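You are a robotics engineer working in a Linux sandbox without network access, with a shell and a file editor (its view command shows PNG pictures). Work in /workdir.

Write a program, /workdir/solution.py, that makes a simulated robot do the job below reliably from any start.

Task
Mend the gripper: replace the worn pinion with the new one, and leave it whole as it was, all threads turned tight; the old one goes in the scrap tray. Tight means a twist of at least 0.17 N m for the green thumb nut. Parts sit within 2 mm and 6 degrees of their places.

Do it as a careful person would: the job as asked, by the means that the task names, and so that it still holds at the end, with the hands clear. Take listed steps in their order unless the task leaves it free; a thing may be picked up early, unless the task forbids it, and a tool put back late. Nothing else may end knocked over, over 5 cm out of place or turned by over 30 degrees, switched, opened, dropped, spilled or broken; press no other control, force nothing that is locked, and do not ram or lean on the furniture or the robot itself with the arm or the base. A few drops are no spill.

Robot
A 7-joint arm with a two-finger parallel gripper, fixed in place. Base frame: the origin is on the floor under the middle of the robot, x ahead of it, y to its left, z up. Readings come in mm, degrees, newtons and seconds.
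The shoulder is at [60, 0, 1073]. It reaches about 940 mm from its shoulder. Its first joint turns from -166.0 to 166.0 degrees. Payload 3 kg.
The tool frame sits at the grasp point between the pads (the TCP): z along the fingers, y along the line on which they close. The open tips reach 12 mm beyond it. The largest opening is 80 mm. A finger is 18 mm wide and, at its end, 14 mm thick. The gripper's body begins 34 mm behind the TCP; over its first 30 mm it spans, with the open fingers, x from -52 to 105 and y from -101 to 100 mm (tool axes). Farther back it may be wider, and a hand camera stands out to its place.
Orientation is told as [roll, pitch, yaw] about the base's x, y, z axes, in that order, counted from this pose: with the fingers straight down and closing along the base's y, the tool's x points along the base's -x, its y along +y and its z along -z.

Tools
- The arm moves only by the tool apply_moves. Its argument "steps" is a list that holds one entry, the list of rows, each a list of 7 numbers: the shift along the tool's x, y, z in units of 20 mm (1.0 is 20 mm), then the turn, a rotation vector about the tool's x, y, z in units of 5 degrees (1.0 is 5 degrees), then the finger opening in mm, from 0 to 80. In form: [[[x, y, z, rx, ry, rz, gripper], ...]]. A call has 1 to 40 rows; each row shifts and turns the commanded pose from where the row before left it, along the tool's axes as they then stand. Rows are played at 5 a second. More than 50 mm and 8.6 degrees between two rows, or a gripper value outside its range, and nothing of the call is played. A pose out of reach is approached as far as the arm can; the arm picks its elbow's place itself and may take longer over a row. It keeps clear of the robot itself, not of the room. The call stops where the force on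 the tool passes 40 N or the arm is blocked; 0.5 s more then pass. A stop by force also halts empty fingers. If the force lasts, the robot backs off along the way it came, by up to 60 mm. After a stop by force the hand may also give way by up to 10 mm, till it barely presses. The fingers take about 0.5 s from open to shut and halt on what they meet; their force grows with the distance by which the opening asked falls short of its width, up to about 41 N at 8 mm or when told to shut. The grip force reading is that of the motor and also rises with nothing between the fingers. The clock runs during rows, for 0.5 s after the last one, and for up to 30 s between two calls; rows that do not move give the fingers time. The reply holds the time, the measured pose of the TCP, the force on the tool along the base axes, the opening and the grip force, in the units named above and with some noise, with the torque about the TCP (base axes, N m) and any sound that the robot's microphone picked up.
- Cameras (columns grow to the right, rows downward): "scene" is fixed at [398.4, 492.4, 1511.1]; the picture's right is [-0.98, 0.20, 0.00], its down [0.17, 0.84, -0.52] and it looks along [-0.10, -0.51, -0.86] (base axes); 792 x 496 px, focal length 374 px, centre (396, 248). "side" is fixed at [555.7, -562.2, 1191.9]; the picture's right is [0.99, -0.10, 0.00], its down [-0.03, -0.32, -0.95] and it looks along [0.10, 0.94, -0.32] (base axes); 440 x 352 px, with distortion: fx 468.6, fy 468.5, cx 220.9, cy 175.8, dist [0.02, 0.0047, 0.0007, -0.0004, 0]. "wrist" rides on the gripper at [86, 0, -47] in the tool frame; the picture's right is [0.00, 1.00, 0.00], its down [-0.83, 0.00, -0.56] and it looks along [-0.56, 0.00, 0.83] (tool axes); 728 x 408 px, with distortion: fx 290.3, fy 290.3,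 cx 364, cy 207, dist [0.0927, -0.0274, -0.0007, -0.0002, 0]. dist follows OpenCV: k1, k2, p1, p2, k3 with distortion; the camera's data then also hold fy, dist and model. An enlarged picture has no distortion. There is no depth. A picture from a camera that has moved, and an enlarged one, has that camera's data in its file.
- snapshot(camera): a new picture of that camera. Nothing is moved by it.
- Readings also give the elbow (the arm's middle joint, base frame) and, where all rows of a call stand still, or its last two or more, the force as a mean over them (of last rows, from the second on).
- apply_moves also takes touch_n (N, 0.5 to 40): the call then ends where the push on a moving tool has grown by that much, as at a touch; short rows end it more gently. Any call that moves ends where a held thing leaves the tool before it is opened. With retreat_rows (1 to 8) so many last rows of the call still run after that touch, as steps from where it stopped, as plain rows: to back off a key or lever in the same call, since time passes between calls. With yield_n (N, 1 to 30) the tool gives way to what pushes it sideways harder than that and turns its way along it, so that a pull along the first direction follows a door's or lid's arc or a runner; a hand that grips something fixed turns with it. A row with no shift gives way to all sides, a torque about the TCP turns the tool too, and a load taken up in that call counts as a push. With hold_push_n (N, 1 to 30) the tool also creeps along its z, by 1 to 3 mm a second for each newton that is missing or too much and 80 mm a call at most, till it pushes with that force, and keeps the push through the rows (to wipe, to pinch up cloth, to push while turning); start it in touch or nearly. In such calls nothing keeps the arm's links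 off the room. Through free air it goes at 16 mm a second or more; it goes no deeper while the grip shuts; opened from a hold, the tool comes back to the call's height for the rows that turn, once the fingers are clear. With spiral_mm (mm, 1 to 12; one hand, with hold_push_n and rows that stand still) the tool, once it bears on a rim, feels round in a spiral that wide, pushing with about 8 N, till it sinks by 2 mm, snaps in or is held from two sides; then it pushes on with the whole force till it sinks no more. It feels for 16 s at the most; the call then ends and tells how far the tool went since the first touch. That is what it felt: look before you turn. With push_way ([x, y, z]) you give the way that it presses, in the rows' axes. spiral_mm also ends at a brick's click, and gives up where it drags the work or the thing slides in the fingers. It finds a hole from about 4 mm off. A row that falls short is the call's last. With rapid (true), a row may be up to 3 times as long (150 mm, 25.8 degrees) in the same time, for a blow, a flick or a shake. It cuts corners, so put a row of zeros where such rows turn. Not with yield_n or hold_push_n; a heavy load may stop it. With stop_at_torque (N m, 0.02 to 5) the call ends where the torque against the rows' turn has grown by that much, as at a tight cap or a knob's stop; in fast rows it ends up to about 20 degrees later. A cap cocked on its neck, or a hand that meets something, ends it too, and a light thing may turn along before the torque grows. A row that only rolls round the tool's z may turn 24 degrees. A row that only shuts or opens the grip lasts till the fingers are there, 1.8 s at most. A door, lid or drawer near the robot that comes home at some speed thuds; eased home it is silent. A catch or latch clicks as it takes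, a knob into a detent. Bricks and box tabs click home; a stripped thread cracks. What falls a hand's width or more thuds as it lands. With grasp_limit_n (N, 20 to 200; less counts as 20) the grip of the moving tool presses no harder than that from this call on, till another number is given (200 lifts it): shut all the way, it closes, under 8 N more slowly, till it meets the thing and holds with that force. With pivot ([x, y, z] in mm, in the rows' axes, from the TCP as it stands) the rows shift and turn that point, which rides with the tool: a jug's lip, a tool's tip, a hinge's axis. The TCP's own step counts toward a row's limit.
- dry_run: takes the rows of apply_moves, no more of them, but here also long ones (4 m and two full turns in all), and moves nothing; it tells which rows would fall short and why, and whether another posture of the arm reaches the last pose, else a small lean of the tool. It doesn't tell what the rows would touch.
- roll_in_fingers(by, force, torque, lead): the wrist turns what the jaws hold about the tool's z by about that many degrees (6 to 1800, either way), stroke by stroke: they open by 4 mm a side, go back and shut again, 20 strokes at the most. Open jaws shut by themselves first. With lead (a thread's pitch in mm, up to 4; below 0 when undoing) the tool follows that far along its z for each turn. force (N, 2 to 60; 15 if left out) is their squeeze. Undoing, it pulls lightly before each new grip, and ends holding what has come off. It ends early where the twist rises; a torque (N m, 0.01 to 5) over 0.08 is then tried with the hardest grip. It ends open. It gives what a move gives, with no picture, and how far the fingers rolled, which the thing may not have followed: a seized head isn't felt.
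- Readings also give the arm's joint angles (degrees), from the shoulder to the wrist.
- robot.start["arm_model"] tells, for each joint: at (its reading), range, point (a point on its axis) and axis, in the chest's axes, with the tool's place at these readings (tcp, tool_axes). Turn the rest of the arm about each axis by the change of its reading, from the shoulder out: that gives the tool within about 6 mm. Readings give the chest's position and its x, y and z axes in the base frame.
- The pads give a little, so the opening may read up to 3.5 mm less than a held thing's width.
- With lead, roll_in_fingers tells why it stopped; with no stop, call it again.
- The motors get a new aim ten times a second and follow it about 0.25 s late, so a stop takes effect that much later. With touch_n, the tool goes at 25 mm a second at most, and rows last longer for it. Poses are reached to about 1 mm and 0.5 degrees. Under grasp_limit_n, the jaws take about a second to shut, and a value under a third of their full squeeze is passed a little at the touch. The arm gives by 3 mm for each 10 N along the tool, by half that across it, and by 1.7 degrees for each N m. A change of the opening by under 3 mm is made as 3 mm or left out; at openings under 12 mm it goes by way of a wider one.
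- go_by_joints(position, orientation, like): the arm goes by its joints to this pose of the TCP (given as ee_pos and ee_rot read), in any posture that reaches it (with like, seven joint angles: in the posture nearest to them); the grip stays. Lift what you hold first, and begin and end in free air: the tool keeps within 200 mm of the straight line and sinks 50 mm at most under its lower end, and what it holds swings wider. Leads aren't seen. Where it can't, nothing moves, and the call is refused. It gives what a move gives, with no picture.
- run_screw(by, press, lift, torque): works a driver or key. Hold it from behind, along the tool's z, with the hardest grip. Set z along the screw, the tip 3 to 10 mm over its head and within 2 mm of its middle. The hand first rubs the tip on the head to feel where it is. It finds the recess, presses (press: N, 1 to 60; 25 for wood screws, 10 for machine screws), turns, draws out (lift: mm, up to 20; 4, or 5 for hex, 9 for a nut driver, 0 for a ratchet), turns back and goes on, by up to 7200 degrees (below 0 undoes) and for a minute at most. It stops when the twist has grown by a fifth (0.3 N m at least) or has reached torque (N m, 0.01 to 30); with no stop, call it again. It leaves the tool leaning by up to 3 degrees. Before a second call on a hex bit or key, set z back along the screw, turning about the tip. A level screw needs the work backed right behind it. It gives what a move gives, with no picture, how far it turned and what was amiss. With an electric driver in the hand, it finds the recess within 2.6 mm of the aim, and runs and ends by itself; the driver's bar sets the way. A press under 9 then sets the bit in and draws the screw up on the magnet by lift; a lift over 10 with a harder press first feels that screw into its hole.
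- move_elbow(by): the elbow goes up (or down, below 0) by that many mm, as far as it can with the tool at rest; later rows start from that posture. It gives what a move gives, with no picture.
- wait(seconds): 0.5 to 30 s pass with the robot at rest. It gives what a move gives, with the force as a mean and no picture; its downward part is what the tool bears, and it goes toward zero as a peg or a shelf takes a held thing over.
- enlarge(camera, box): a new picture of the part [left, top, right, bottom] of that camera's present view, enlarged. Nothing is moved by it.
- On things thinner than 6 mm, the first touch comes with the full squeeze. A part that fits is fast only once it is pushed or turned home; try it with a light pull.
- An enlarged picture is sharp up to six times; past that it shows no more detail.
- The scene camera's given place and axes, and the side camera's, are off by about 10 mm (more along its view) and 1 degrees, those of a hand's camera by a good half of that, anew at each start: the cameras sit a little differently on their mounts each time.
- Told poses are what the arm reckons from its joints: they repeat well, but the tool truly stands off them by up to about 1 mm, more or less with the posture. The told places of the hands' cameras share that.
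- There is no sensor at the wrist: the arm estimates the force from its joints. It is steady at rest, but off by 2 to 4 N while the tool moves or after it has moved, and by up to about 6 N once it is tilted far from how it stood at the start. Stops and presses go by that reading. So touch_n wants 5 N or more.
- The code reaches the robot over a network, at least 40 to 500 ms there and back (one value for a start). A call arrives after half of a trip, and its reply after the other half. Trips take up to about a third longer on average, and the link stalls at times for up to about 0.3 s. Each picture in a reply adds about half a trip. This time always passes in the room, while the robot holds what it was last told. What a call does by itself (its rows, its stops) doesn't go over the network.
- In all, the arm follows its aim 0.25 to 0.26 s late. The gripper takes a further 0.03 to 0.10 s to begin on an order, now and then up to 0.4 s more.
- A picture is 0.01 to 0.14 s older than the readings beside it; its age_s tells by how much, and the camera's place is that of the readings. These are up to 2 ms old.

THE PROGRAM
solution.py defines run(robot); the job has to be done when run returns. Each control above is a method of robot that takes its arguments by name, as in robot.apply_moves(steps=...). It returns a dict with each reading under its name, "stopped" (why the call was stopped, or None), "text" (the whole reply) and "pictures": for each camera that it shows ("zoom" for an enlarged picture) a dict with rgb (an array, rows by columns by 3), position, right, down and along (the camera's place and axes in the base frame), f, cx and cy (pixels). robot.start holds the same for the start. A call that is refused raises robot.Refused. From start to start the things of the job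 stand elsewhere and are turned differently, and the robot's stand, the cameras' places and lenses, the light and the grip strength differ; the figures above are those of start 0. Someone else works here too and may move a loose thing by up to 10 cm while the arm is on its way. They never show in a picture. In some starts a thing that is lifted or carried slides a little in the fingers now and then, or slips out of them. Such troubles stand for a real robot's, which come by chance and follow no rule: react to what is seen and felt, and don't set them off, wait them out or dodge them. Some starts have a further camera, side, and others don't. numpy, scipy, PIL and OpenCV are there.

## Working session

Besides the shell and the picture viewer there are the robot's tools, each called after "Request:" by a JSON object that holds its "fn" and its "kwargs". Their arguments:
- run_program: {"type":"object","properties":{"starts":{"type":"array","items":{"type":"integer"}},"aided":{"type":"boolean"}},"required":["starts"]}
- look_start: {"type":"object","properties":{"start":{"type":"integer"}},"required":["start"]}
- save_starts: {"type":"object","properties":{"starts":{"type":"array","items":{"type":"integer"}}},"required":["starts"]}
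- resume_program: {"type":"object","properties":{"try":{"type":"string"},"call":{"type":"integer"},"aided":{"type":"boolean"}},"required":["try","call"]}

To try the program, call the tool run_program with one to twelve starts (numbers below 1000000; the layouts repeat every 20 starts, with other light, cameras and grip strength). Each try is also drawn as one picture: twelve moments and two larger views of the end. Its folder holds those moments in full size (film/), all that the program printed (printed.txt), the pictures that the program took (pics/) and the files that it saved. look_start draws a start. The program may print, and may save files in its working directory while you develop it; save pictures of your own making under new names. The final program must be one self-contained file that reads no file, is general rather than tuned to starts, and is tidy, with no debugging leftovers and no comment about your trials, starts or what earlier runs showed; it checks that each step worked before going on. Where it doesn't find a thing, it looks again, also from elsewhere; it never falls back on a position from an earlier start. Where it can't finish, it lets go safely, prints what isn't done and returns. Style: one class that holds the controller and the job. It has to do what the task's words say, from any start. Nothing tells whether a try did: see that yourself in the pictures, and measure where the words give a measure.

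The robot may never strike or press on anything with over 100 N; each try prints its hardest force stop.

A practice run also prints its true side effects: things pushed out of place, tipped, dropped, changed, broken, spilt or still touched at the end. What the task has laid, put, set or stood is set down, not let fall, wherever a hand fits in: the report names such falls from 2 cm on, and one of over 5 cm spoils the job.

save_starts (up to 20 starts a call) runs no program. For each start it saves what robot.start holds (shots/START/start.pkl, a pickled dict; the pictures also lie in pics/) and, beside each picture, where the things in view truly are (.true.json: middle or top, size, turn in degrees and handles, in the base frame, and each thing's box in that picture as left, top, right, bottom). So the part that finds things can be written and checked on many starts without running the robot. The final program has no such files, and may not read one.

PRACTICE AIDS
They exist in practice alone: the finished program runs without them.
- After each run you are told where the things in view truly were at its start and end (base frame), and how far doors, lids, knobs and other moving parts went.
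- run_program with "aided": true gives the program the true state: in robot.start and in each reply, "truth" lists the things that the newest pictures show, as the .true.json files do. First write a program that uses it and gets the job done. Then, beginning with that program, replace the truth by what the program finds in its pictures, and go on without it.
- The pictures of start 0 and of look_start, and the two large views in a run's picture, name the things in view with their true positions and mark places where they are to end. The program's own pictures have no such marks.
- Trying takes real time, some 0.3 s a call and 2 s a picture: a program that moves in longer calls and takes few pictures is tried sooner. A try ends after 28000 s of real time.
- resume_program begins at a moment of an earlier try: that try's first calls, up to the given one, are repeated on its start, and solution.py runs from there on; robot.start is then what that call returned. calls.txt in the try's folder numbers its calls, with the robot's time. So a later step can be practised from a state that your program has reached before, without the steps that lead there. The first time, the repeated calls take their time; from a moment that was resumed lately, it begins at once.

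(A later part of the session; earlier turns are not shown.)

```bash
cd /workdir; sed -n 330,660p main.py
```

```text
    def look(self, target=None, radius=None):
        """A picture of the hand camera without distortion: all that it sees, or a ball round target."""
        if target is None:
            picture = self.robot.snapshot(camera='wrist')['pictures']['wrist']
        else:
            axes, lens = tool_axes(self.pose), self.lens
            eye = self.aim(Record(told_position=self.pose[:3] + axes @ self.eye, told_axes=self.eye_axes @ axes.T))
            ray = eye.axes @ (target - eye.position)
            slope = ray[:2] / ray[2]
            middle = slope * (1 + lens['dist'][0] * slope @ slope) * lens['f'] + [lens['cx'], lens['cy']]
            size = np.array(lens['rgb'].shape[1::-1])
            half = size * np.clip(radius * lens['f'] / ray[2] * np.sqrt(1 + slope @ slope) / size[1], 1 / 12, .49)
            middle = np.clip(middle, half, size - half)
            box = [int(edge) for edge in (*(middle - half), *(middle + half))]
            picture = self.robot.enlarge(camera='wrist', box=box)['pictures']['zoom']
        rgb, focal, centre = picture['rgb'], picture['f'], np.array([picture['cx'], picture['cy']]) - .5
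        if picture.get('dist') is not None:
            matrix = np.array([[focal, 0, centre[0]], [0, focal, centre[1]], [0, 0, 1]])
            rgb = cv2.undistort(rgb, matrix, np.array(picture['dist'], float))
        axes = self.told_axes(picture)
        position, tool = np.array(picture['position']), axes.T @ self.eye_axes
        return self.aim(Record(rgb=rgb, focal=focal, centre=centre, told_position=position, told_axes=axes, tool=tool,
                               tcp=position - tool @ self.eye, opening=self.reply['grip_width'], held=self.held))

    @staticmethod
    def project(view, points):
        rays = (points - view.position) @ view.axes.T
        return rays[..., :2] / np.maximum(rays[..., 2:], 1) * view.focal + view.centre

    @staticmethod
    def ray(view, pixel):
        way = np.r_[(pixel - view.centre) / view.focal, 1] @ view.axes
        return way / np.linalg.norm(way)

    def sample(self, view, image, points):
        pixels = np.float32(self.project(view, points))
        return cv2.remap(np.float32(image), pixels, None, cv2.INTER_LINEAR)

    def unhidden(self, view):
        """The pixels that show neither the unit nor the fingers nor what they hold."""
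        hidden = np.zeros(view.rgb.shape[:2], np.uint8)
        grow = np.tile([-3, 3], 3)
        solids = [corners(box + grow) @ view.tool.T + view.tcp for box in fingers(view.opening)]
        solids += [self.world(corners(box + grow)) for box in UNIT]
        if view.held:
            carried = corners(self.box(view.held) + grow) @ view.held.hand_axes.T + view.held.hand_place
            solids.append(carried @ view.tool.T + view.tcp)
        for solid in solids:
            if ((solid - view.position) @ view.axes[2] > 5).all():
                cv2.fillConvexPoly(hidden, cv2.convexHull(np.int32(self.project(view, solid))), 1)
        return hidden == 0

    @staticmethod
    def tint(view):
        """Redness, blueness and lightness of each pixel, as logarithms."""
        red, green, blue = cv2.split(np.log(cv2.GaussianBlur(np.float32(view.rgb), (0, 0), .8) + 6))
        return np.dstack([red - green, blue - green, (red + green + blue) / 3])

    def mask(self, view, colour):
        """The pixels of a colour. All but green are judged against the table's colour."""
        if colour == 'green':
            red, green, blue = cv2.split(cv2.GaussianBlur(np.float32(view.rgb), (0, 0), .8))
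            return green - 1.1 * np.maximum(red, blue) > 5
        red, blue, light = cv2.split(self.tint(view) - self.table_colour)
        shade = np.minimum(light, 0)
        return {'table': (abs(red + .03 * shade) < .1) & (blue < .13) & (blue > .55 * shade - .3) & (light > -1.4),
                'white': (abs(red + .08) < .2) & (blue > .15) & (light > -.9),
                'black': (abs(red) < .3) & (blue > -.15) & (light < -1.1),
                'brass': (red > 0) & (red < .4) & (blue < .55 * shade - .45),
                'brown': (red > .15) & (red < .6) & (blue > -1.3) & (light < -.5),
                'red': (red > .8) & (blue > -1.)}[colour]

    def match(self, view, model, place, axes, freedoms, band=1.):
        """Move a model of edges to where the picture shows them. Returns place, axes and a score.

        freedoms lists (shift, turn, count): a step for each mm of band, and how many of them to try
        each way. The search is repeated with ever narrower bands.
        """
        steps = np.array([np.r_[shift, spin] for shift, spin, _ in freedoms])
        counts = [count for *_, count in freedoms]
        image = np.sqrt(np.float32(view.rgb) + 4)
        scale = view.focal / ((place - view.position) @ view.axes[2])
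        lower = ((place + model[:, :3] @ axes.T - view.position) * (model[:, 3:6] @ axes.T)).sum(1) > 0
        edges = model[:, :3] - np.outer(lower * model[:, 6], Z)
        while band > .03:
            width = max(band, .15, .9 / scale)
            smooth = cv2.GaussianBlur(image, (0, 0), max(.6, .45 * width * scale))
            moves = band * np.array(list(product(*(range(-n, n + 1) for n in counts)))) @ steps
            places = place + moves[:, :3]
            turns = Rotation.from_rotvec(moves[:, 3:], degrees=True).as_matrix() @ axes
            outside, inside, deeper = (
                self.sample(view, smooth, (edges + k * width * model[:, 3:6]) @ turns.transpose(0, 2, 1)
                            + places[:, None]) for k in (-1, 1, 3))
            across, within = (np.tanh(np.linalg.norm(d, axis=-1) / 2) for d in (outside - inside, inside - deeper))
            scores = (across - within / 2).mean(1)
            best = scores.argmax()
            place, axes, band, counts = places[best], turns[best], band / 2, [2] * len(counts)
        return place, axes, scores[best]

    @staticmethod
    def shifts(ways, count):
        return [(way, 0 * Z, count) for way in ways]

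    @staticmethod
    def twist(part, axis, degrees, band=1.):
        """The freedom of a part to turn about this axis by so much each way; a round one needs none."""
        step = np.degrees(1 / part.radius)
        return [(0 * Z, axis * step, int(min(degrees, part.period / 2) / step / band) + 1)] if part.period else []

    def shows(self, view, part, place, axes):
        """The share of the part's top face that has the part's colour."""
        inside = part.face[:, :3] + 1.5 * part.face[:, 3:6]
        return self.sample(view, self.mask(view, part.colour), (inside @ axes.T + place)[None]).mean()

    # ---- Finding the unit

    def green_spots(self, view):
        """Middle and radius of each green spot that lies whole in the picture."""
        _, _, stats, middles = cv2.connectedComponentsWithStats(np.uint8(self.mask(view, 'green')))
        size = np.array(view.rgb.shape[1::-1])
        return [(middle, np.sqrt(stat[4] / np.pi)) for stat, middle in zip(stats[1:], middles[1:])
                if stat[4] > 25 and (stat[:2] > 1).all() and (stat[:2] + stat[2:4] < size - 1).all()]

    def nut_pair(self, views):
        """Two green things of a nut's size that stand level and as far apart as the studs, or None."""
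        sights = [[(view, self.ray(view, middle), radius) for middle, radius in self.green_spots(view)]
                  for view in views]
        things = []
        for these, those in combinations(sights, 2):
            for pair in product(these, those):
                (first, one, _), (second, other, _) = pair
                if one @ other > .99:
                    continue
                ranges = np.linalg.lstsq(np.c_[one, -other], second.position - first.position, rcond=None)[0]
                ends = first.position + ranges[0] * one, second.position + ranges[1] * other
                radii = np.array([radius * r * (way @ view.axes[2]) ** 1.5 / view.focal
                                  for (view, way, radius), r in zip(pair, ranges)])
                miss = np.linalg.norm(ends[0] - ends[1])
                if miss < 12 and (abs(radii - 12.5) < 4).all():
                    things.append((np.mean(ends, 0), miss / 3 + abs(radii - 12.5).sum()))
        best, lowest_cost = None, np.inf
        for (one, flaw), (other, more) in combinations(things, 2):
            errors = abs(np.linalg.norm(one - other) - 2 * STUD), abs(one[2] - other[2])
            if max(errors) < 9 and sum(errors) + flaw + more < lowest_cost:
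                best, lowest_cost = (one, other), sum(errors) + flaw + more
        return best

    def set_frame(self, top, yaw):
        """Place the unit by the point between the tops of its nuts."""
        outward = heading(top - SHOULDER)
        self.yaw = outward + wrap(yaw - outward, 180)
        self.origin, self.axes = top - self.nuts[0].seat[2] * Z, turn(self.yaw)

    def over(self, local, yaw=0.):
        return np.r_[self.world(local), 0, 0, self.yaw + yaw]

    def find_unit(self):
        """Look round from high up till the nuts are seen from two places, then from over them."""
        level, first = SHOULDER[2] + 60, heading(self.pose[:3] - SHOULDER)
        self.move(at_height(self.pose, level), 80)
        views = []
        for radius, aside in product((430, 540), (0, 20, -20, 40, -40, 60, -60, 80, -80)):
            if abs(first + aside) > 75:
                continue
            self.move(np.r_[at_height(SHOULDER + turn(first + aside) @ X * radius, level), 0, -8, first + aside])
            views.append(self.look())
            pair = self.nut_pair(views)
            if pair is None:
                continue
            self.set_frame(np.mean(pair, 0) + 4 * Z, heading(pair[1] - pair[0]))
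            self.take_overviews()
            closer = self.nut_pair(self.overviews)
            if closer is not None:
                self.set_frame(np.mean(closer, 0) + 4 * Z, heading(closer[1] - closer[0]))
                return
            views = []
            self.move(at_height(self.pose, level))
        raise RuntimeError('the gripper to be mended was not found')

    def take_overviews(self):
        self.overviews = []
        for x, y in ((0, -170), (-130, 0), (0, 170)):
            pose = self.within_reach(self.over([x, y, 370]))
            if pose is not None:
                self.travel(pose, None if self.held else 80)
                self.overviews.append(self.look())

    def adjust(self, sightings, heights_known):
        """Fit the camera's mount and the unit's place to where the nuts were seen."""
        top = self.world(self.nuts[0].seat * Z)

        def errors(guess):
            self.mount = guess[:6]
            self.set_frame(guess[6:9], guess[9])
            misses = [(self.project(self.aim(s.view), self.world(s.local)) - s.pixel) * s.mm for s in sightings]
            return np.r_[np.ravel(misses), guess[:3] * .02, guess[3:6] * .3, (guess[8] - top[2]) * 20 * heights_known]
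        fit = least_squares(errors, np.r_[self.mount, top, self.yaw], loss='soft_l1', f_scale=.4)
        return np.median(abs(errors(fit.x)[:2 * len(sightings)]))

    def calibrate(self):
        """Measure the camera's mount and the unit's place: by sight from all round, the height by touch."""
        sightings = []
        for yaw, ahead, aside, z in ((0, 10, 80, 230), (0, 10, -80, 230), (0, 0, 0, 185), (-60, 20, 0, 195),
                                     (40, 30, 0, 270), (90, 30, 70, 215), (90, 30, -70, 215), (150, 10, 0, 215),
                                     (90, 20, 0, 180)):
            pose = self.within_reach(self.over(turn(yaw) @ [ahead, aside, z], yaw))
            if pose is None:
                continue
            self.travel(pose)
            view = self.look(self.world([0, 0, 105]), 75)
            spots = self.green_spots(view)
            for nut in self.nuts:
                local = nut.seat - 4.5 * Z
                mm = (self.world(local) - view.position) @ view.axes[2] / view.focal
                near = [middle for middle, radius in spots if 9 < radius * mm < 19
                        and np.linalg.norm(middle - self.project(view, self.world(local))) * mm < 35]
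                if len(near) == 1:
                    sightings.append(Record(view=view, nut=nut, local=local, pixel=near[0], mm=mm))
        if len(sightings) < 8:
            raise RuntimeError('the nuts were not seen well enough')
        self.adjust(sightings, False)
        top = self.world(self.bridge.seat)[2] + TIP
        self.travel(self.over(self.bridge.seat + (TIP + 35) * Z, 90), 0)
        if self.feel(top - 20, 1.5, 6):
            raise RuntimeError('the bridge was not felt where it was seen')
        self.origin[2] += self.measured()[2] - top
        self.move(at_height(self.pose, self.pose[2] + 30))
        for _ in range(2):
            self.adjust(sightings, True)
            for s in sightings:
                place, _, s.score = self.match(s.view, s.nut.face, self.world(s.nut.seat), self.axes,
                                               self.shifts([X, Y], 4))
                s.local, s.pixel = s.nut.seat, self.project(s.view, place)
        sightings = [s for s in sightings if s.score > .3]
        if len(sightings) < 8 or self.adjust(sightings, True) > .6:
            raise RuntimeError('the sightings of the nuts do not agree')

    # ---- Finding what is on the table

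    def chart(self):
        """Map the bare table, the tray and what else stands about, from the overviews."""
        places = self.map_places(0)
        views = [self.aim(view) for view in self.overviews]
        if self.table_colour is None:
            round_unit = self.world(np.vstack([np.c_[circle(r, 90), np.zeros(90)] for r in range(90, 200, 10)]))
            before = round_unit[self.local(round_unit)[:, 0] < 40][None]
            self.table_colour = np.median(np.hstack([self.sample(v, self.tint(v), before) for v in views])[0], 0)
        free, seen = np.zeros((2, CELLS, CELLS), bool)
        for view in views:
            unhidden = self.unhidden(view)
            free |= self.sample(view, unhidden & self.mask(view, 'table'), places) > .5
            seen |= self.sample(view, unhidden & (cv2.dilate(np.uint8(self.mask(view, 'red')), np.ones((7, 7))) == 0),
                                places) > .9
        self.free = self.largest(cv2.morphologyEx(np.uint8(free), cv2.MORPH_OPEN, np.ones((3, 3))))
        beside_unit = self.footprint(self.world(corners((-70, 70, -80, 80, 0, 0))))
        blocked = seen & ~self.free & ~beside_unit & np.logical_or.accumulate(self.free)
        self.blocked = cv2.morphologyEx(np.uint8(blocked), cv2.MORPH_OPEN, np.ones((4, 4))) > 0
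        self.find_tray(views)
        for part in self.parts:
            if part.place is not None:
                self.note(part, part.place, part.axes)

    @staticmethod
    def largest(cells):
        count, labels, stats, _ = cv2.connectedComponentsWithStats(np.uint8(cells), connectivity=4)
        return labels == 1 + stats[1:, 4].argmax() if count > 1 else labels > 0

    def find_tray(self, views):
        """The tray covers the cells that look red both at its rim and at its foot."""
        red = np.zeros((CELLS, CELLS), bool)
        for view in views:
            mask = self.mask(view, 'red')
            red |= np.all([self.sample(view, mask, self.map_places(z)) > .5 for z in (4, TRAY_HEIGHT)], 0)
        beside_table = cv2.distanceTransform(np.uint8(~self.free), cv2.DIST_L2, 3) * CELL < 60
        red = self.largest(red & beside_table)
        if red.sum() * CELL ** 2 < 2000:
            return False
        self.tray = self.footprint(self.map_places(0)[red])
        return True

    def note(self, part, place, axes):
        """Enter a loose part on the map."""
        part.place, part.axes = place, axes
        self.blocked &= ~self.footprint(corners(self.box(part) + np.tile([-12, 12], 3)) @ axes.T + place)

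    def candidates(self, part):
        """Places on the table where the overviews show a patch of the part's colour and size."""
        places, votes = self.map_places(part.height / 2), np.zeros((CELLS, CELLS), np.float32)
        reach = np.hypot(*np.mgrid[-45:46, -45:46]) * CELL
        core, ring = reach < min(part.radius, 12) - 2, abs(reach - part.radius - 16) < 4
        for view in self.overviews:
            patches = self.sample(view, self.mask(view, part.colour) & self.unhidden(view), places)
            votes += np.maximum(cv2.filter2D(patches, -1, core / core.sum() - 2 * ring / ring.sum()), 0)
        votes *= (1 - cv2.filter2D(np.float32(self.blocked), -1, ring / ring.sum())) ** 2
        votes[cv2.distanceTransform(np.uint8(~(self.free | self.tray)), cv2.DIST_L2, 3) * CELL > 35] = 0
        votes *= np.clip(2.2 - np.linalg.norm(places - self.origin, axis=-1) / 250, .3, 1)
        found = []
        while votes.max() > .3 and len(found) < 5:
            place = places[np.unravel_index(votes.argmax(), votes.shape)]
            votes[np.linalg.norm(places - place, axis=-1) < part.radius + 14] = 0
            if not any(other is not part and other.place is not None and other.colour == part.colour
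                       and np.linalg.norm((other.place - place)[:2]) < 12 for other in self.parts):
                found.append(place + part.height / 2 * Z)
        return found

    def look_down(self, target, radius, distance, without=None, yaw=None):
        """Look at a place on the table as steeply as reach and surroundings allow."""
        opening = self.opening if self.held else 50
        relief, options = self.relief(without) + self.origin[2], []
        rim = np.c_[circle(min(radius, 16), 8), np.ones(8)] + target
        for way, (lean, slant), farther in product(self.yaws(target), ((0, 14), (0, 24), (20, 0), (-15, 30)),
                                                   (0, 40, 90)):
            eye = target + (distance + farther) * (Z - np.tan(np.radians(slant)) * turn(way) @ X)
            sight = np.linspace(rim, eye[None].repeat(8, 0), 40)[3:]
            hidden = (relief[self.cell(sight)] > sight[..., 2]).any(0).mean()
            pose = np.r_[eye - turn(way, lean) @ FINGERS_DOWN @ self.eye, 0, lean, way]
            off = abs(way - self.pose[5]) / 8 if yaw is None else abs(wrap(way - yaw)) / 2
            options.append((slant + 2 * abs(lean) + farther / 2 + off + 200 * hidden, pose))
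        pose = self.best_pose(options, self.body(opening), self.heights(), MARGINS[-1])
        if pose is None:
            return None
        self.travel(pose, opening)
        return self.look(target, radius)

    def inspect(self, part, place, axes=None):
        """Whether a close look finds the part upright near this place; if so, it is noted."""
        across = heading(axes[:, 1]) if part is self.bridge and axes is not None else None
        view = self.look_down(place, part.radius + 20, 130 + part.radius, part, across)
        if view is None:
            return False
```

```bash
cd /workdir; sed -n 660,990p main.py
```

```text
            return False
        freedoms = self.shifts([X, Y], 6) + self.twist(part, Z, 180 if axes is None else 15, 1.5)
        place, axes, score = self.match(view, part.face, place, self.axes if axes is None else axes, freedoms, 1.5)
        if score < .25 or self.shows(view, part, place, axes) < .5:
            return False
        self.note(part, place, axes)
        return True

    def locate(self, part):
        """Find a loose part: where it was last, else anywhere on the table."""
        if part.place is not None and self.inspect(part, part.place, part.axes):
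            return
        for _ in range(2):
            part.place = None
            self.take_overviews()
            self.chart()
            if any(self.inspect(part, place) for place in self.candidates(part)):
                return
        raise RuntimeError(f'the {part.name} was not found')

    def look_at_seat(self, part):
        """Where the part is on its shaft or studs: how far over its seat, and its axes. None if it isn't."""
        self.travel(self.over(at_height(part.seat, 150 + part.radius / 2)), 50)
        seat = self.world(part.seat)
        view = self.look(seat - 5 * Z, part.radius + 12)
        freedoms = self.shifts([Z], 9) + self.shifts([self.axes[:, 1]], 1) + self.twist(part, Z, 13)
        place, axes, score = self.match(view, part.face, seat + 6 * Z, self.axes @ turn(90 * (part.period < 90)),
                                        freedoms)
        if score < .2 or self.shows(view, part, place, axes) < .5:
            return None
        return Record(over=(place - seat)[2], axes=axes)

    def jaw_places(self):
        """Where the tops of the unit's two jaws are along their travel."""
        self.travel(self.over([10, 0, 185]), 50)
        view = self.look(self.world([0, 0, 124]), 40)
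        along = np.linspace(-7, 7, 12)
        face = np.array([[x, y, 0, 0, -np.sign(y), 0, 0] for x in along for y in (-3.2, 3.2)])
        return np.array([self.local(self.match(view, face, self.world([0, y, 124]), self.axes,
                                               self.shifts([self.axes[:, 1]], 12), .5)[0])[1] for y in (-48.3, 48.3)])

    # ---- Handling

    def take(self, part, place, axes):
        """Shut the fingers on a part that is known to be here. Returns whether they hold it."""
        self.grip(0)
        if abs(self.reply['grip_width'] - part.width) > 3:
            self.grip(part.width + 12)
            return False
        pose = self.measured()
        back = tool_axes(pose).T
        part.hand_place, part.hand_axes = back @ (place - pose[:3]) * [1, 0, 1], back @ axes
        part.place, self.held = None, part
        return True

    def carried(self, pose):
        """Place and axes of the held part with the hand at this pose."""
        axes = tool_axes(pose)
        return pose[:3] + axes @ self.held.hand_place, axes @ self.held.hand_axes

    def check_hold(self):
        """Look how the held part has slid or turned in the fingers. Returns whether it was made out."""
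        part = self.held
        view = self.look(self.carried(self.pose)[0] - 6 * Z, min(part.radius, 25) + 10)
        freedoms = self.shifts([Z], 7) + self.shifts([view.tool[:, 1]], 1) + self.twist(part, Z, 12)
        place, axes, score = self.match(view, part.face, view.tcp + view.tool @ part.hand_place - 2 * Z,
                                        view.tool @ part.hand_axes, freedoms)
        if score > .18:
            part.hand_place, part.hand_axes = (place - view.tcp) @ view.tool, view.tool.T @ axes
        return score > .18

    def release(self):
        width, self.held = self.held.width, None
        self.grip(width + 10)

    def grasp_pose(self, part):
        """How to take a part that stands on the table; upright if there is room, the bridge along its length."""
        options = []
        for yaw, lean in product(self.yaws(part.place), LEANS):
            if part is self.bridge:
                yaw += wrap(heading(part.axes[:, 1]) - yaw, 30)
            askew = part is self.bridge and abs(wrap(heading(part.axes[:, 1]) - yaw)) > 1
            corner = TIP * (np.cos(np.radians(lean)) - 1) + 9 * abs(np.sin(np.radians(lean)))
            options.append((60 * (lean != 0) + abs(lean) / 2 + 60 * askew + abs(yaw - self.pose[5]) / 20,
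                            np.r_[part.place + (part.rise + corner) * Z, 0, lean, yaw]))
        pose = self.best_pose(options, self.body(part.width + 14), self.heights(part))
        if pose is None:
            raise RuntimeError(f'there is no room to take the {part.name}')
        return pose

    def pick(self, part):
        """Take a loose part so that it stands straight in the fingers."""
        for _ in range(8):
            self.locate(part)
            pose = self.grasp_pose(part)
            self.travel(pose, part.width + 14, stay_high=True)
            if not (self.feel(pose[2] + 8, 5) and self.feel(pose[2])):
                continue
            if pose[4] == 0:
                view = self.look(part.place, min(part.radius, 25) + 10)
                place, _, score = self.match(view, part.face, part.place, part.axes, self.shifts([X, Y], 3))
                if score < .15 or np.linalg.norm(place - part.place) > 2.5:
                    continue
            if not self.take(part, part.place, part.axes):
                continue
            if pose[4] == 0 and (part is not self.bridge or part.hand_axes[1, 0] < -.95):
                return
            self.lay_aside()
        raise RuntimeError(f'the {part.name} could not be taken')

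    def pose_to_put(self, spots, leans, least):
        """The best pose that brings the held part down on one of these (cost, spot), or None."""
        part, heights = self.held, self.heights()
        body = self.body(self.opening)
        for yaws_cost, spot in spots:
            options = []
            for yaw, lean in product(self.yaws(spot), leans):
                place, axes = self.carried(np.r_[0, 0, 0, 0, lean, yaw])
                middle, slant = place - axes[:, 2] * part.height / 2, np.hypot(*axes[:2, 2])
                drop = abs(axes[2, 2]) * part.height / 2 + slant * min(part.radius, 16)
                options.append((200 * slant + abs(yaw - self.pose[5]) / 20,
                                np.r_[spot - middle + drop * Z, 0, lean, yaw]))
            pose = self.best_pose(options, body, heights, least)
            if pose is not None:
                return pose
        return None

    def put_down(self, pose, early):
        """Lower the held part till it bears, at most so much too early, and let go. Returns whether it did."""
        part = self.held
        self.travel(pose, stay_high=True)
        before = self.carried(self.pose)[0][2]
        self.check_hold()
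        z = pose[2] + before - self.carried(self.pose)[0][2]
        if self.feel(z + 8, 5):
            self.feel(z - 5, 1.5, 6)
        if not -4 < self.measured()[2] - z < early:
            self.move(at_height(self.pose, self.pose[2] + 20))
            return False
        place, axes = self.carried(self.measured())
        self.release()
        self.note(part, at_height(place, self.origin[2] + part.height), turn(heading(axes[:, 0])))
        return True

    def lay_aside(self):
        """Set the held part down on bare table, near by and with room all round."""
        part = self.held
        for _ in range(3):
            bare = self.free & ~self.tray & (self.relief() == 0)
            room = (cv2.distanceTransform(np.uint8(bare), cv2.DIST_L2, 5) * CELL)[::8, ::8]
            places, roomy = self.map_places(0)[::8, ::8], room > part.radius + 20
            costs = np.linalg.norm(places - self.pose[:3], axis=-1) - 4 * np.minimum(room - part.radius, 50)
            spots = sorted(zip(costs[roomy], places[roomy]), key=lambda spot: spot[0])
            pose = self.pose_to_put(spots, [self.pose[4]], MARGINS[-1])
            if pose is not None and self.put_down(pose, 4):
                return
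            self.take_overviews()
            self.chart()
        raise RuntimeError(f'no place was found for the {part.name}')

    def look_at_tray(self):
        for _ in range(3):
            if self.tray.any():
                view = self.look_down(self.map_places(TRAY_HEIGHT)[self.tray].mean(0), 110, 220)
                area = self.tray.sum()
                if view is not None and self.find_tray([view]) and self.tray.sum() > .7 * area:
                    return
            self.take_overviews()
            self.chart()
        raise RuntimeError('the scrap tray was not found')

    def scrap(self):
        """Set the worn pinion down in the tray, and see that it lies there."""
        for _ in range(5):
            self.look_at_tray()
            depth = cv2.distanceTransform(np.uint8(self.tray), cv2.DIST_L2, 5) * CELL
            if self.held is None:
                if self.worn.place is not None and depth[self.cell(self.worn.place)] > 12:
                    return
                self.pick(self.worn)
                continue
            places, inside = self.map_places(TRAY_FLOOR)[::3, ::3], depth[::3, ::3] > 24
            spots = sorted(zip(-depth[::3, ::3][inside], places[inside]), key=lambda spot: spot[0])
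            pose = self.pose_to_put(spots, LEANS[:6], MARGINS[1])
            if pose is None:
                pose = self.pose_to_put(spots, LEANS[:7], MARGINS[0])
            if pose is not None:
                self.put_down(pose, 12)
        raise RuntimeError('the worn pinion could not be put in the tray')

    # ---- The job

    def stroke_ends(self, nut):
        return heading(self.world(nut.seat) - SHOULDER) + np.array(YAW_RANGE) + [1, -1]

    def reach_in(self, part, yaw, over=0.):
        """Bring the open fingers down round a part on the unit."""
        pose = np.r_[self.world(part.seat + (part.rise + over) * Z), 0, 0, yaw]
        self.travel(pose, part.width + 10, stay_high=True)
        if not (self.feel(pose[2] + 6, 5, 9) and self.feel(pose[2], 2, 9)):
            raise RuntimeError(f'something is in the way to the {part.name}')

    def unscrew(self, nut):
        """Undo a nut stroke by stroke, till it comes away with a light pull."""
        start, end = self.stroke_ends(nut)
        rise = PITCH * (end - start) / 360
        self.reach_in(nut, start)
        for stroke in range(1, 15):
            self.spin(end, 0)
            z = self.pose[2]
            if stroke * rise > THREAD - 1:
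                if not self.take(nut, self.pose[:3] - (nut.rise - rise) * Z, self.axes):
                    break
                if self.feel(z + 9, 1, 8):
                    return
                self.held = None
            self.move(at_height(self.pose, z + rise), nut.width + 10)
            self.spin(start, nut.width + 10)
        raise RuntimeError(f'the {nut.name} did not come off')

    def lift_off(self, part):
        self.reach_in(part, self.yaw + 90)
        if not self.take(part, self.world(part.seat), self.axes @ turn(90 * (part.period < 90))):
            raise RuntimeError(f'the {part.name} is not in its place')
        if not self.feel(self.pose[2] + part.lift + 3, 3, 15):
            raise RuntimeError(f'the {part.name} is stuck')

    def remove(self, part):
        (self.unscrew if part in self.nuts else self.lift_off)(part)
        (self.scrap if part is self.worn else self.lay_aside)()

    def pose_on_seat(self, yaw):
        """The pose near this yaw that has the held part on its seat."""
        part = self.held
        if part.period:
            axes = self.carried(np.r_[0, 0, 0, 0, 0, yaw])[1]
            yaw += wrap(self.yaw - heading(axes[:, 0]), part.period)
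        return np.r_[self.world(part.seat) - self.carried(np.r_[0, 0, 0, 0, 0, yaw])[0], 0, 0, yaw]

    def thread_on(self, yaw, short=0.):
        """Lower the held part over its shaft or studs, to so far short of its seat. Returns whether it went."""
        part = self.held
        self.travel(self.pose_on_seat(yaw) + np.r_[0, 0, part.lift + 12, 0, 0, 0], stay_high=True)
        for _ in range(4):
            self.check_hold()
            pose = self.pose_on_seat(yaw)
            top = pose[2] + part.lift
            self.move(at_height(pose, top + 12), step=10)
            self.feel(top + 3, 4)
            self.feel(pose[2] + short - 3, 1.5)
            if self.measured()[2] > top - 2:
                self.play([self.pose] * 3, 0, hold_push_n=8, spiral_mm=3)
                if self.measured()[2] > pose[2] + short + 1:
                    self.feel(pose[2] + short - 3, 1.5)
            if self.measured()[2] < pose[2] + short + 1.5:
                return True
            self.move(at_height(self.pose, top + 12), step=5)
        return False

    def fit(self, part):
        self.pick(part)
        if not self.thread_on(self.yaw + 90):
            raise RuntimeError(f'the {part.name} does not go on')
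        self.release()
        seen = self.look_at_seat(part)
        if seen is None or abs(seen.over) > 1.8:
            raise RuntimeError(f'the {part.name} is not seated')

    def screw_on(self, nut):
        """Set a nut on its stud, run it down stroke by stroke and turn it tight."""
        end, start = self.stroke_ends(nut)
        sink = PITCH * (start - end) / 360
        self.pick(nut)
        if not self.thread_on(start, THREAD):
            raise RuntimeError(f'the {nut.name} does not go on')
        z = self.pose_on_seat(start)[2] + THREAD - 1
        self.play([at_height(self.pose_on_seat(yaw), z) for yaw in np.linspace(start, end, 37)], 0)
        self.held = None
        strokes = int((THREAD + .2) / sink) + 1
        for stroke in range(1, strokes + 3):
            self.grip(nut.width + 10)
            over = nut.rise + max(THREAD - (stroke + .5) * sink, 0)
            self.move(np.r_[self.world(nut.seat + over * Z), 0, 0, self.pose[5]])
            self.spin(start, nut.width + 10)
            if stroke < strokes:
                self.spin(end, 0)
            elif self.tighten(end):
                break
        else:
            raise RuntimeError(f'the {nut.name} did not get tight')
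        self.grip(nut.width + 10)
        seen = self.look_at_seat(nut)
        if seen is None or abs(seen.over) > 1.5:
            raise RuntimeError(f'the {nut.name} is not down')

    def tighten(self, end):
        """Grip and turn on in small steps. Returns whether the twist was thrice well over the one asked."""
        slack = self.reply['moment'][2]
        self.grip(0)
        slack, count = (slack + self.reply['moment'][2]) / 2, 0
        while count < 3 and self.pose[5] - 5 > end:
            self.play([self.pose - [0, 0, 0, 0, 0, 5]], 0)
            count += self.reply['moment'][2] - slack > 1.4 * TIGHT
        return count == 3

    def mend(self):
        self.find_unit()
        self.calibrate()
        self.chart()
        for place in self.candidates(self.new)[:1]:
            self.note(self.new, place, self.axes)
        self.jaws = self.jaw_places()
        for part in (*self.nuts, self.bridge, self.collar, self.worn):
            self.remove(part)
        self.jaw_places()
        self.fit(self.new)
        self.jaw_places()
        self.fit(self.collar)
        self.fit(self.bridge)
        for nut in self.nuts:
            self.screw_on(nut)
        self.jaw_places()
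        self.travel(self.within_reach(self.over([-100, 0, 300])), 80)


def run(robot):
    Mender(robot).mend()
```

```bash
cd /workdir; cat dev.py mk.sh ed.py mont.py; cat off.py | head -80; ls runs; ls runs/015_start35 | head -100
```

```text
# ======== development wrapper (not part of the final program)
import pickle, re, time, traceback
def L(*a):
    with open('log.txt', 'a') as f: print(*a, file=f)
def F(x, n=1): return ' '.join(f'{v:.{n}f}' for v in np.ravel(x))
import sys
def who(k=2, n=2):
    f, o = sys._getframe(k), []
    while f and len(o) < n:
        if f.f_code.co_name not in ('play', 'move', '<genexpr>', 'w', 'call', 'look'): o.append(f.f_code.co_name)
        f = f.f_back
    return '<'.join(o)
class Spy:
    def __init__(s, robot): s.r = robot; s.start = robot.start; s.m = None; s.n = 0; s.truth = robot.start.get('truth'); s.t = 0; s.Refused = robot.Refused
    def __getattr__(s, name):
        def call(**kw):
            r = getattr(s.r, name)(**kw); s.n += 1
            if r.get('truth'): s.truth = r['truth']
            if 'ee_pos' in r and name not in ('snapshot', 'enlarge'):
                s.t = r['t']; m = s.m
                p = m.local(np.array(r['ee_pos'])) if m.origin is not None else r['ee_pos']
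                extra = ' '.join(l for l in r['text'].split('\n') if not re.match(r'(t|ee_|contact_f|mean f|moment|grip_w|finger_f|joint|elbow|chest)\S*[: ]', l))
                extra = extra.replace("the force on the tool changed by as much as was asked; the commanded pose now lies on the row's line, as far along as the tool got", 'TOUCH')
                L(f"#{s.n} {r['t']:.0f}s {who()} [{F(p)}] [{F(r['ee_rot'])}] F[{F(r.get('mean force', r['contact_force']))}] Mz{r['moment'][2]} w{r['grip_width']} g{r['finger_force']:.0f} {extra}")
            return r
        return call
class Dev(Mender):
    def __init__(s, robot):
        spy = Spy(robot); spy.m = s; s.metas = []; s.hook = None
        super().__init__(spy)
    def look(s, target=None, radius=None):
        v = super().look(target, radius); v.n = s.robot.n; v.tag = who(2, 2); v.truth = s.robot.truth
        cv2.imwrite(f'v{v.n:03d}.jpg', v.rgb[..., ::-1], [cv2.IMWRITE_JPEG_QUALITY, 97])
        meta = {k: (x.name if k == 'held' and x else x) for k, x in vars(v).items() if k != 'rgb'}
        meta.update(origin=None if s.origin is None else s.origin.copy(), yaw=s.yaw, mount=s.mount.copy(), table=s.table_colour, target=target)
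        with open('views.pkl', 'ab') as f: pickle.dump(meta, f)
        L(f'#{v.n} look {v.tag}')
        return v
    def match(s, view, model, place, axes, freedoms, band=1.):
        r = super().match(view, model, place, axes, freedoms, band); w = who(2, 1)
        if w != 'calibrate':
            part = [p for p in s.parts if p.face is model]; t = ''
            if part and view.truth:
                c = r[0] - r[1][:, 2] * part[0].height / 2
                T = min((t for t in view.truth if 'centre' in t), key=lambda t: np.linalg.norm(t['centre'] - c))
                t = f"col {max(s.shows(view, p, r[0], r[1]) for p in part):.2f} err[{F((c - T['centre']) @ s.axes)}] tilt{T['tilt']}" + (f" yawerr {wrap(heading(r[1][:, 0]) - T['yaw'] - 90, part[0].period):.1f}" if part[0].period else '')
            L(f"   match {w} v{view.n} at[{F(s.local(r[0]), 2)}] d[{F((r[0] - place) @ s.axes, 2)}] yaw {wrap(heading(r[1][:, 0]) - s.yaw):.1f} score {r[2]:.2f} {t}")
            im = view.rgb[..., ::-1].copy()
            for q in s.project(view, model[:, :3] @ r[1].T + r[0]): cv2.circle(im, np.int32(q * 4).tolist(), 6, (255, 0, 255), -1, cv2.LINE_AA, 2)
            cv2.imwrite(f'm{view.n:03d}_{w}.jpg', im)
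        return r
    def adjust(s, sightings, known):
        r = super().adjust(sightings, known); L(f'   adjust n{len(sightings)} med {r:.2f} mount {F(s.mount, 2)} origin {F(s.origin)} yaw {s.yaw:.2f} score {min(getattr(x, "score", 0) for x in sightings):.2f}'); return r
    def chart(s):
        super().chart(); r = s.relief(); im = np.zeros((CELLS, CELLS, 3), np.uint8); im[s.free] = (60, 120, 60); im[r > 0] = (r[r > 0] * .7 + 55).clip(0, 255)[:, None]; im[s.tray, 2] = 200
        cv2.imwrite(f'map{s.robot.n:03d}.png', im[::-1, ::-1])
    def tell(s):
        if s.robot.truth and s.origin is not None:
            L('   TRUTH', '; '.join(f"{t['name'].split()[-1]} {F(s.local(np.array(t['centre'])))} y{wrap(t['yaw'] - s.yaw + 90):.0f} t{t['tilt']}" for t in s.robot.truth if 'centre' in t and 'USB' not in t['name'] and 'leaf' not in t['name']))
def stage(name, tell=False):
    def w(s, *a, **k):
        arg = ' '.join(x.name for x in a if hasattr(x, 'name')); L(f'== {name} {arg}')
        r = getattr(Mender, name)(s, *a, **k)
        if r is not None: L(f'   {name} ->', re.sub(r'\s+', ' ', str(np.round(r, 2) if isinstance(r, np.ndarray) else [F(s.local(x), 0) for x in r] if isinstance(r, list) else getattr(r, 'over', r)))[:200])
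        if tell: s.tell()
        return r
    if hasattr(Mender, name): setattr(Dev, name, w)
for n in 'calibrate remove fit screw_on pick lay_aside scrap thread_on tighten candidates grasp_pose locate stand_up centre_jaws'.split(): stage(n)
for n in 'jaw_places look_at_seat'.split(): stage(n, True)
def run(robot):
    m = Dev(robot)
    if 'prepare' in globals(): prepare(m)
    t0 = time.process_time()
    try: m.mend(); print('END', end=' ')
    except Exception as e:
        L(traceback.format_exc()); print('FAIL', repr(e)[:150], end=' ')
        if isinstance(e, InterruptedError):
            m.held = None; m.pose = m.measured(); m.robot.wait(seconds=2); m.take_overviews(); m.tell()
    print(f'calls {m.robot.n} t {m.robot.t:.0f} cpu {time.process_time() - t0:.0f}')
#!/bin/bash
cd /workdir; cat main.py dev.py $@ > solution.py; python -m pyflakes main.py 2>/dev/null; python -c "import solution" && wc -l main.py
import sys
class Ed:
    def __init__(s,f='main.py'): s.f=f; s.t=open(f).read()
    def r(s,a,b):
        assert s.t.count(a)==1,(s.t.count(a),a[:80]); s.t=s.t.replace(a,b)
    def fn(s,name,new):
        """replace a whole method"""
        import re
        m=re.search(r'^(    @staticmethod\n)?    def '+name+r'\(.*?(?=^    def |^    @|^    # ----|^def |\Z)',s.t,re.S|re.M); assert m,name
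        tail=m.group(0)[len(m.group(0).rstrip('\n')):]
        s.t=s.t[:m.start()]+(new.strip('\n')+tail if new.strip() else '')+s.t[m.end():]
    def w(s): open(s.f,'w').write(s.t)
import sys,cv2,numpy as np
# usage: mont.py out cols width gamma files...
out,cols,w,gam=sys.argv[1],int(sys.argv[2]),int(sys.argv[3]),float(sys.argv[4])
ims=[]
for f in sys.argv[5:]:
    i=cv2.imread(f); i=cv2.resize(i,(w,int(i.shape[0]*w/i.shape[1])),interpolation=cv2.INTER_AREA if w<i.shape[1] else cv2.INTER_CUBIC)
    i=(255*(i/255.)**gam).astype(np.uint8)
    cv2.putText(i,f.split('/')[-1][:-4] if len(set(x.split('/')[1] for x in sys.argv[5:] if '/' in x))<2 else f.split('/')[1][4:]+' '+f.split('/')[-1][:-4],(4,14),0,0.45,(255,255,0),1); ims.append(i)
h=max(i.shape[0] for i in ims)
ims=[np.pad(i,((0,h-i.shape[0]),(0,0),(0,0))) for i in ims]
while len(ims)%cols: ims.append(np.zeros_like(ims[0]))
cv2.imwrite(out,np.vstack([np.hstack(ims[r:r+cols]) for r in range(0,len(ims),cols)]))
# offline harness on saved pictures
import pickle,numpy as np,cv2,types
from main import *
class Fake:
    def __init__(s,f):
        s.load(f); s.start=s.reply
        p=dict(s.d['pic']); 
        if p.get('dist') is None: p['dist']=[.09,0,0,0,0]
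        s.start['pictures']={'wrist':p}
    def load(s,f):
        s.d=d=pickle.load(open(f+'.pkl','rb')); pos=np.array(d['pos'])
        s.reply=dict(ee_pos=d['pos'],ee_rot=d['rot'],grip_width=d.get('width',80)); s.reply['joint angles']=[0]*6+[heading(pos-SHOULDER)-d['rot'][2]]
    def snapshot(s,camera): return dict(pictures=dict(wrist=s.d['pic']))
def view(m,f):
    m.robot.load(f); m.reply=m.robot.reply; v=m.look(); v.truth=m.robot.d['truth']; return v
def maps(m):
    r=m.relief(); im=np.zeros((CELLS,CELLS,3),np.uint8); im[m.free]=(60,120,60); im[r>0]=np.c_[r[r>0]*.7+55,r[r>0]*.7+55,r[r>0]*.7+55].clip(0,255); im[m.tray,2]=200
    return im
002_start1
003_start1
004_start1
005_start1
006_start1
007_start1
008_start1
009_start1
009_start11
009_start4
010_start0
010_start13
010_start15
010_start16
010_start17
010_start19
010_start2
010_start3
010_start5
010_start6
010_start8
010_start9
011_start13
011_start4
011_start9
012_start20
012_start25
012_start26
012_start27
012_start28
012_start34
012_start35
012_start38
012_start45
012_start46
012_start47
012_start48
013_start0
013_start16
013_start4
014_start4
015_start0
015_start13
015_start15
015_start16
015_start19
015_start2
015_start28
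015_start34
015_start35
015_start45
015_start6
015_start8
calls.txt
film
film.png
log.txt
m034_jaw_places.jpg
m068_check_hold.jpg
m106_check_hold.jpg
map032.png
pics
printed.txt
solution.py
v003.jpg
v005.jpg
v007.jpg
v009.jpg
v011.jpg
v013.jpg
v015.jpg
v017.jpg
v019.jpg
v021.jpg
v023.jpg
v025.jpg
v027.jpg
v029.jpg
v034.jpg
v068.jpg
v106.jpg
v120.jpg
v122.jpg
v124.jpg
views.pkl
```

View /workdir/runs/015_start35/film.png

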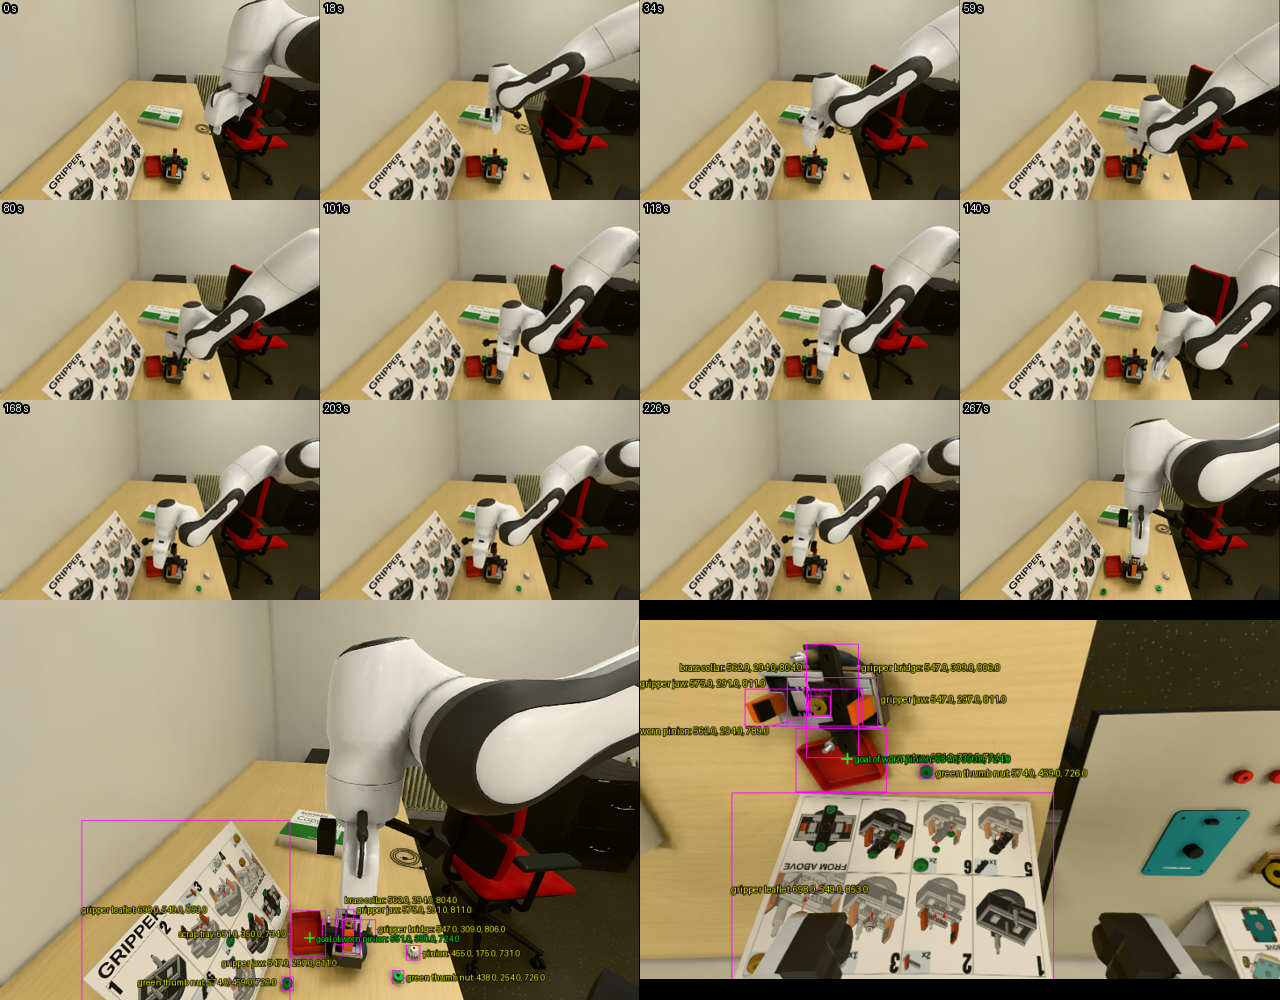

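```bash
cd /workdir; tail -25 runs/015_start35/log.txt | cut -c1-260; cat runs/015_start35/printed.txt | head -30; python mont.py v/a.png 2 728 0.7 runs/015_start35/v12[024].jpg runs/015_start35/m106_check_hold.jpg
```

```text
    if pose is not None and self.put_down(pose, 4):
                            ~~~~~~~~~~~~~^^^^^^^^^
  File "solution.py", line 790, in put_down
    self.travel(pose, stay_high=True)
    ~~~~~~~~~~~^^^^^^^^^^^^^^^^^^^^^^
  File "solution.py", line 216, in travel
    self.move(at_height(self.pose, level))
    ~~~~~~~~~^^^^^^^^^^^^^^^^^^^^^^^^^^^^^
  File "solution.py", line 194, in move
    return all(self.play(poses[k:k + 40], opening, **options) for k in range(0, len(poses), 40))
  File "solution.py", line 194, in <genexpr>
    return all(self.play(poses[k:k + 40], opening, **options) for k in range(0, len(poses), 40))
               ~~~~~~~~~^^^^^^^^^^^^^^^^^^^^^^^^^^^^^^^^^^^^^
  File "solution.py", line 181, in play
    raise InterruptedError(f'the {self.held.name} slipped out of the fingers')
InterruptedError: the bridge slipped out of the fingers

#118 258s run<<module> [0.0 -0.0 176.9] [-0.2 -0.1 135.0] F[0.1 1.0 -1.2] Mz0.0 w0.0 g29 
#119 261s travel<take_overviews [0.0 -169.9 370.3] [-0.1 -0.1 45.0] F[0.3 0.7 -1.4] Mz0.04 w80.1 g0 
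#120 look take_overviews<run
#121 264s travel<take_overviews [-130.0 -0.1 370.0] [-0.2 -0.1 45.1] F[0.1 0.9 -1.0] Mz0.12 w80.1 g0 
#122 look take_overviews<run
#123 266s travel<take_overviews [-0.0 170.1 369.9] [0.2 0.2 44.9] F[0.2 0.7 -1.1] Mz-0.17 w80.1 g0 
#124 look take_overviews<run
   TRUTH jaw 6.9 -11.0 90.8 y0 t0; jaw -8.7 13.1 90.8 y-180 t0; pinion -160.0 -8.2 10.8 y53 t0; collar -0.2 0.3 83.8 y-4 t0; bridge -0.2 21.6 85.8 y-179 t143; nut -116.2 59.7 5.8 y-135 t0; nut 124.9 108.6 5.8 y-109 t0; pinion -0.2 0.3 68.8 y-4 t0; tray 102.3 -
FAIL InterruptedError('the bridge slipped out of the fingers') calls 124 t 266 cpu 10
```

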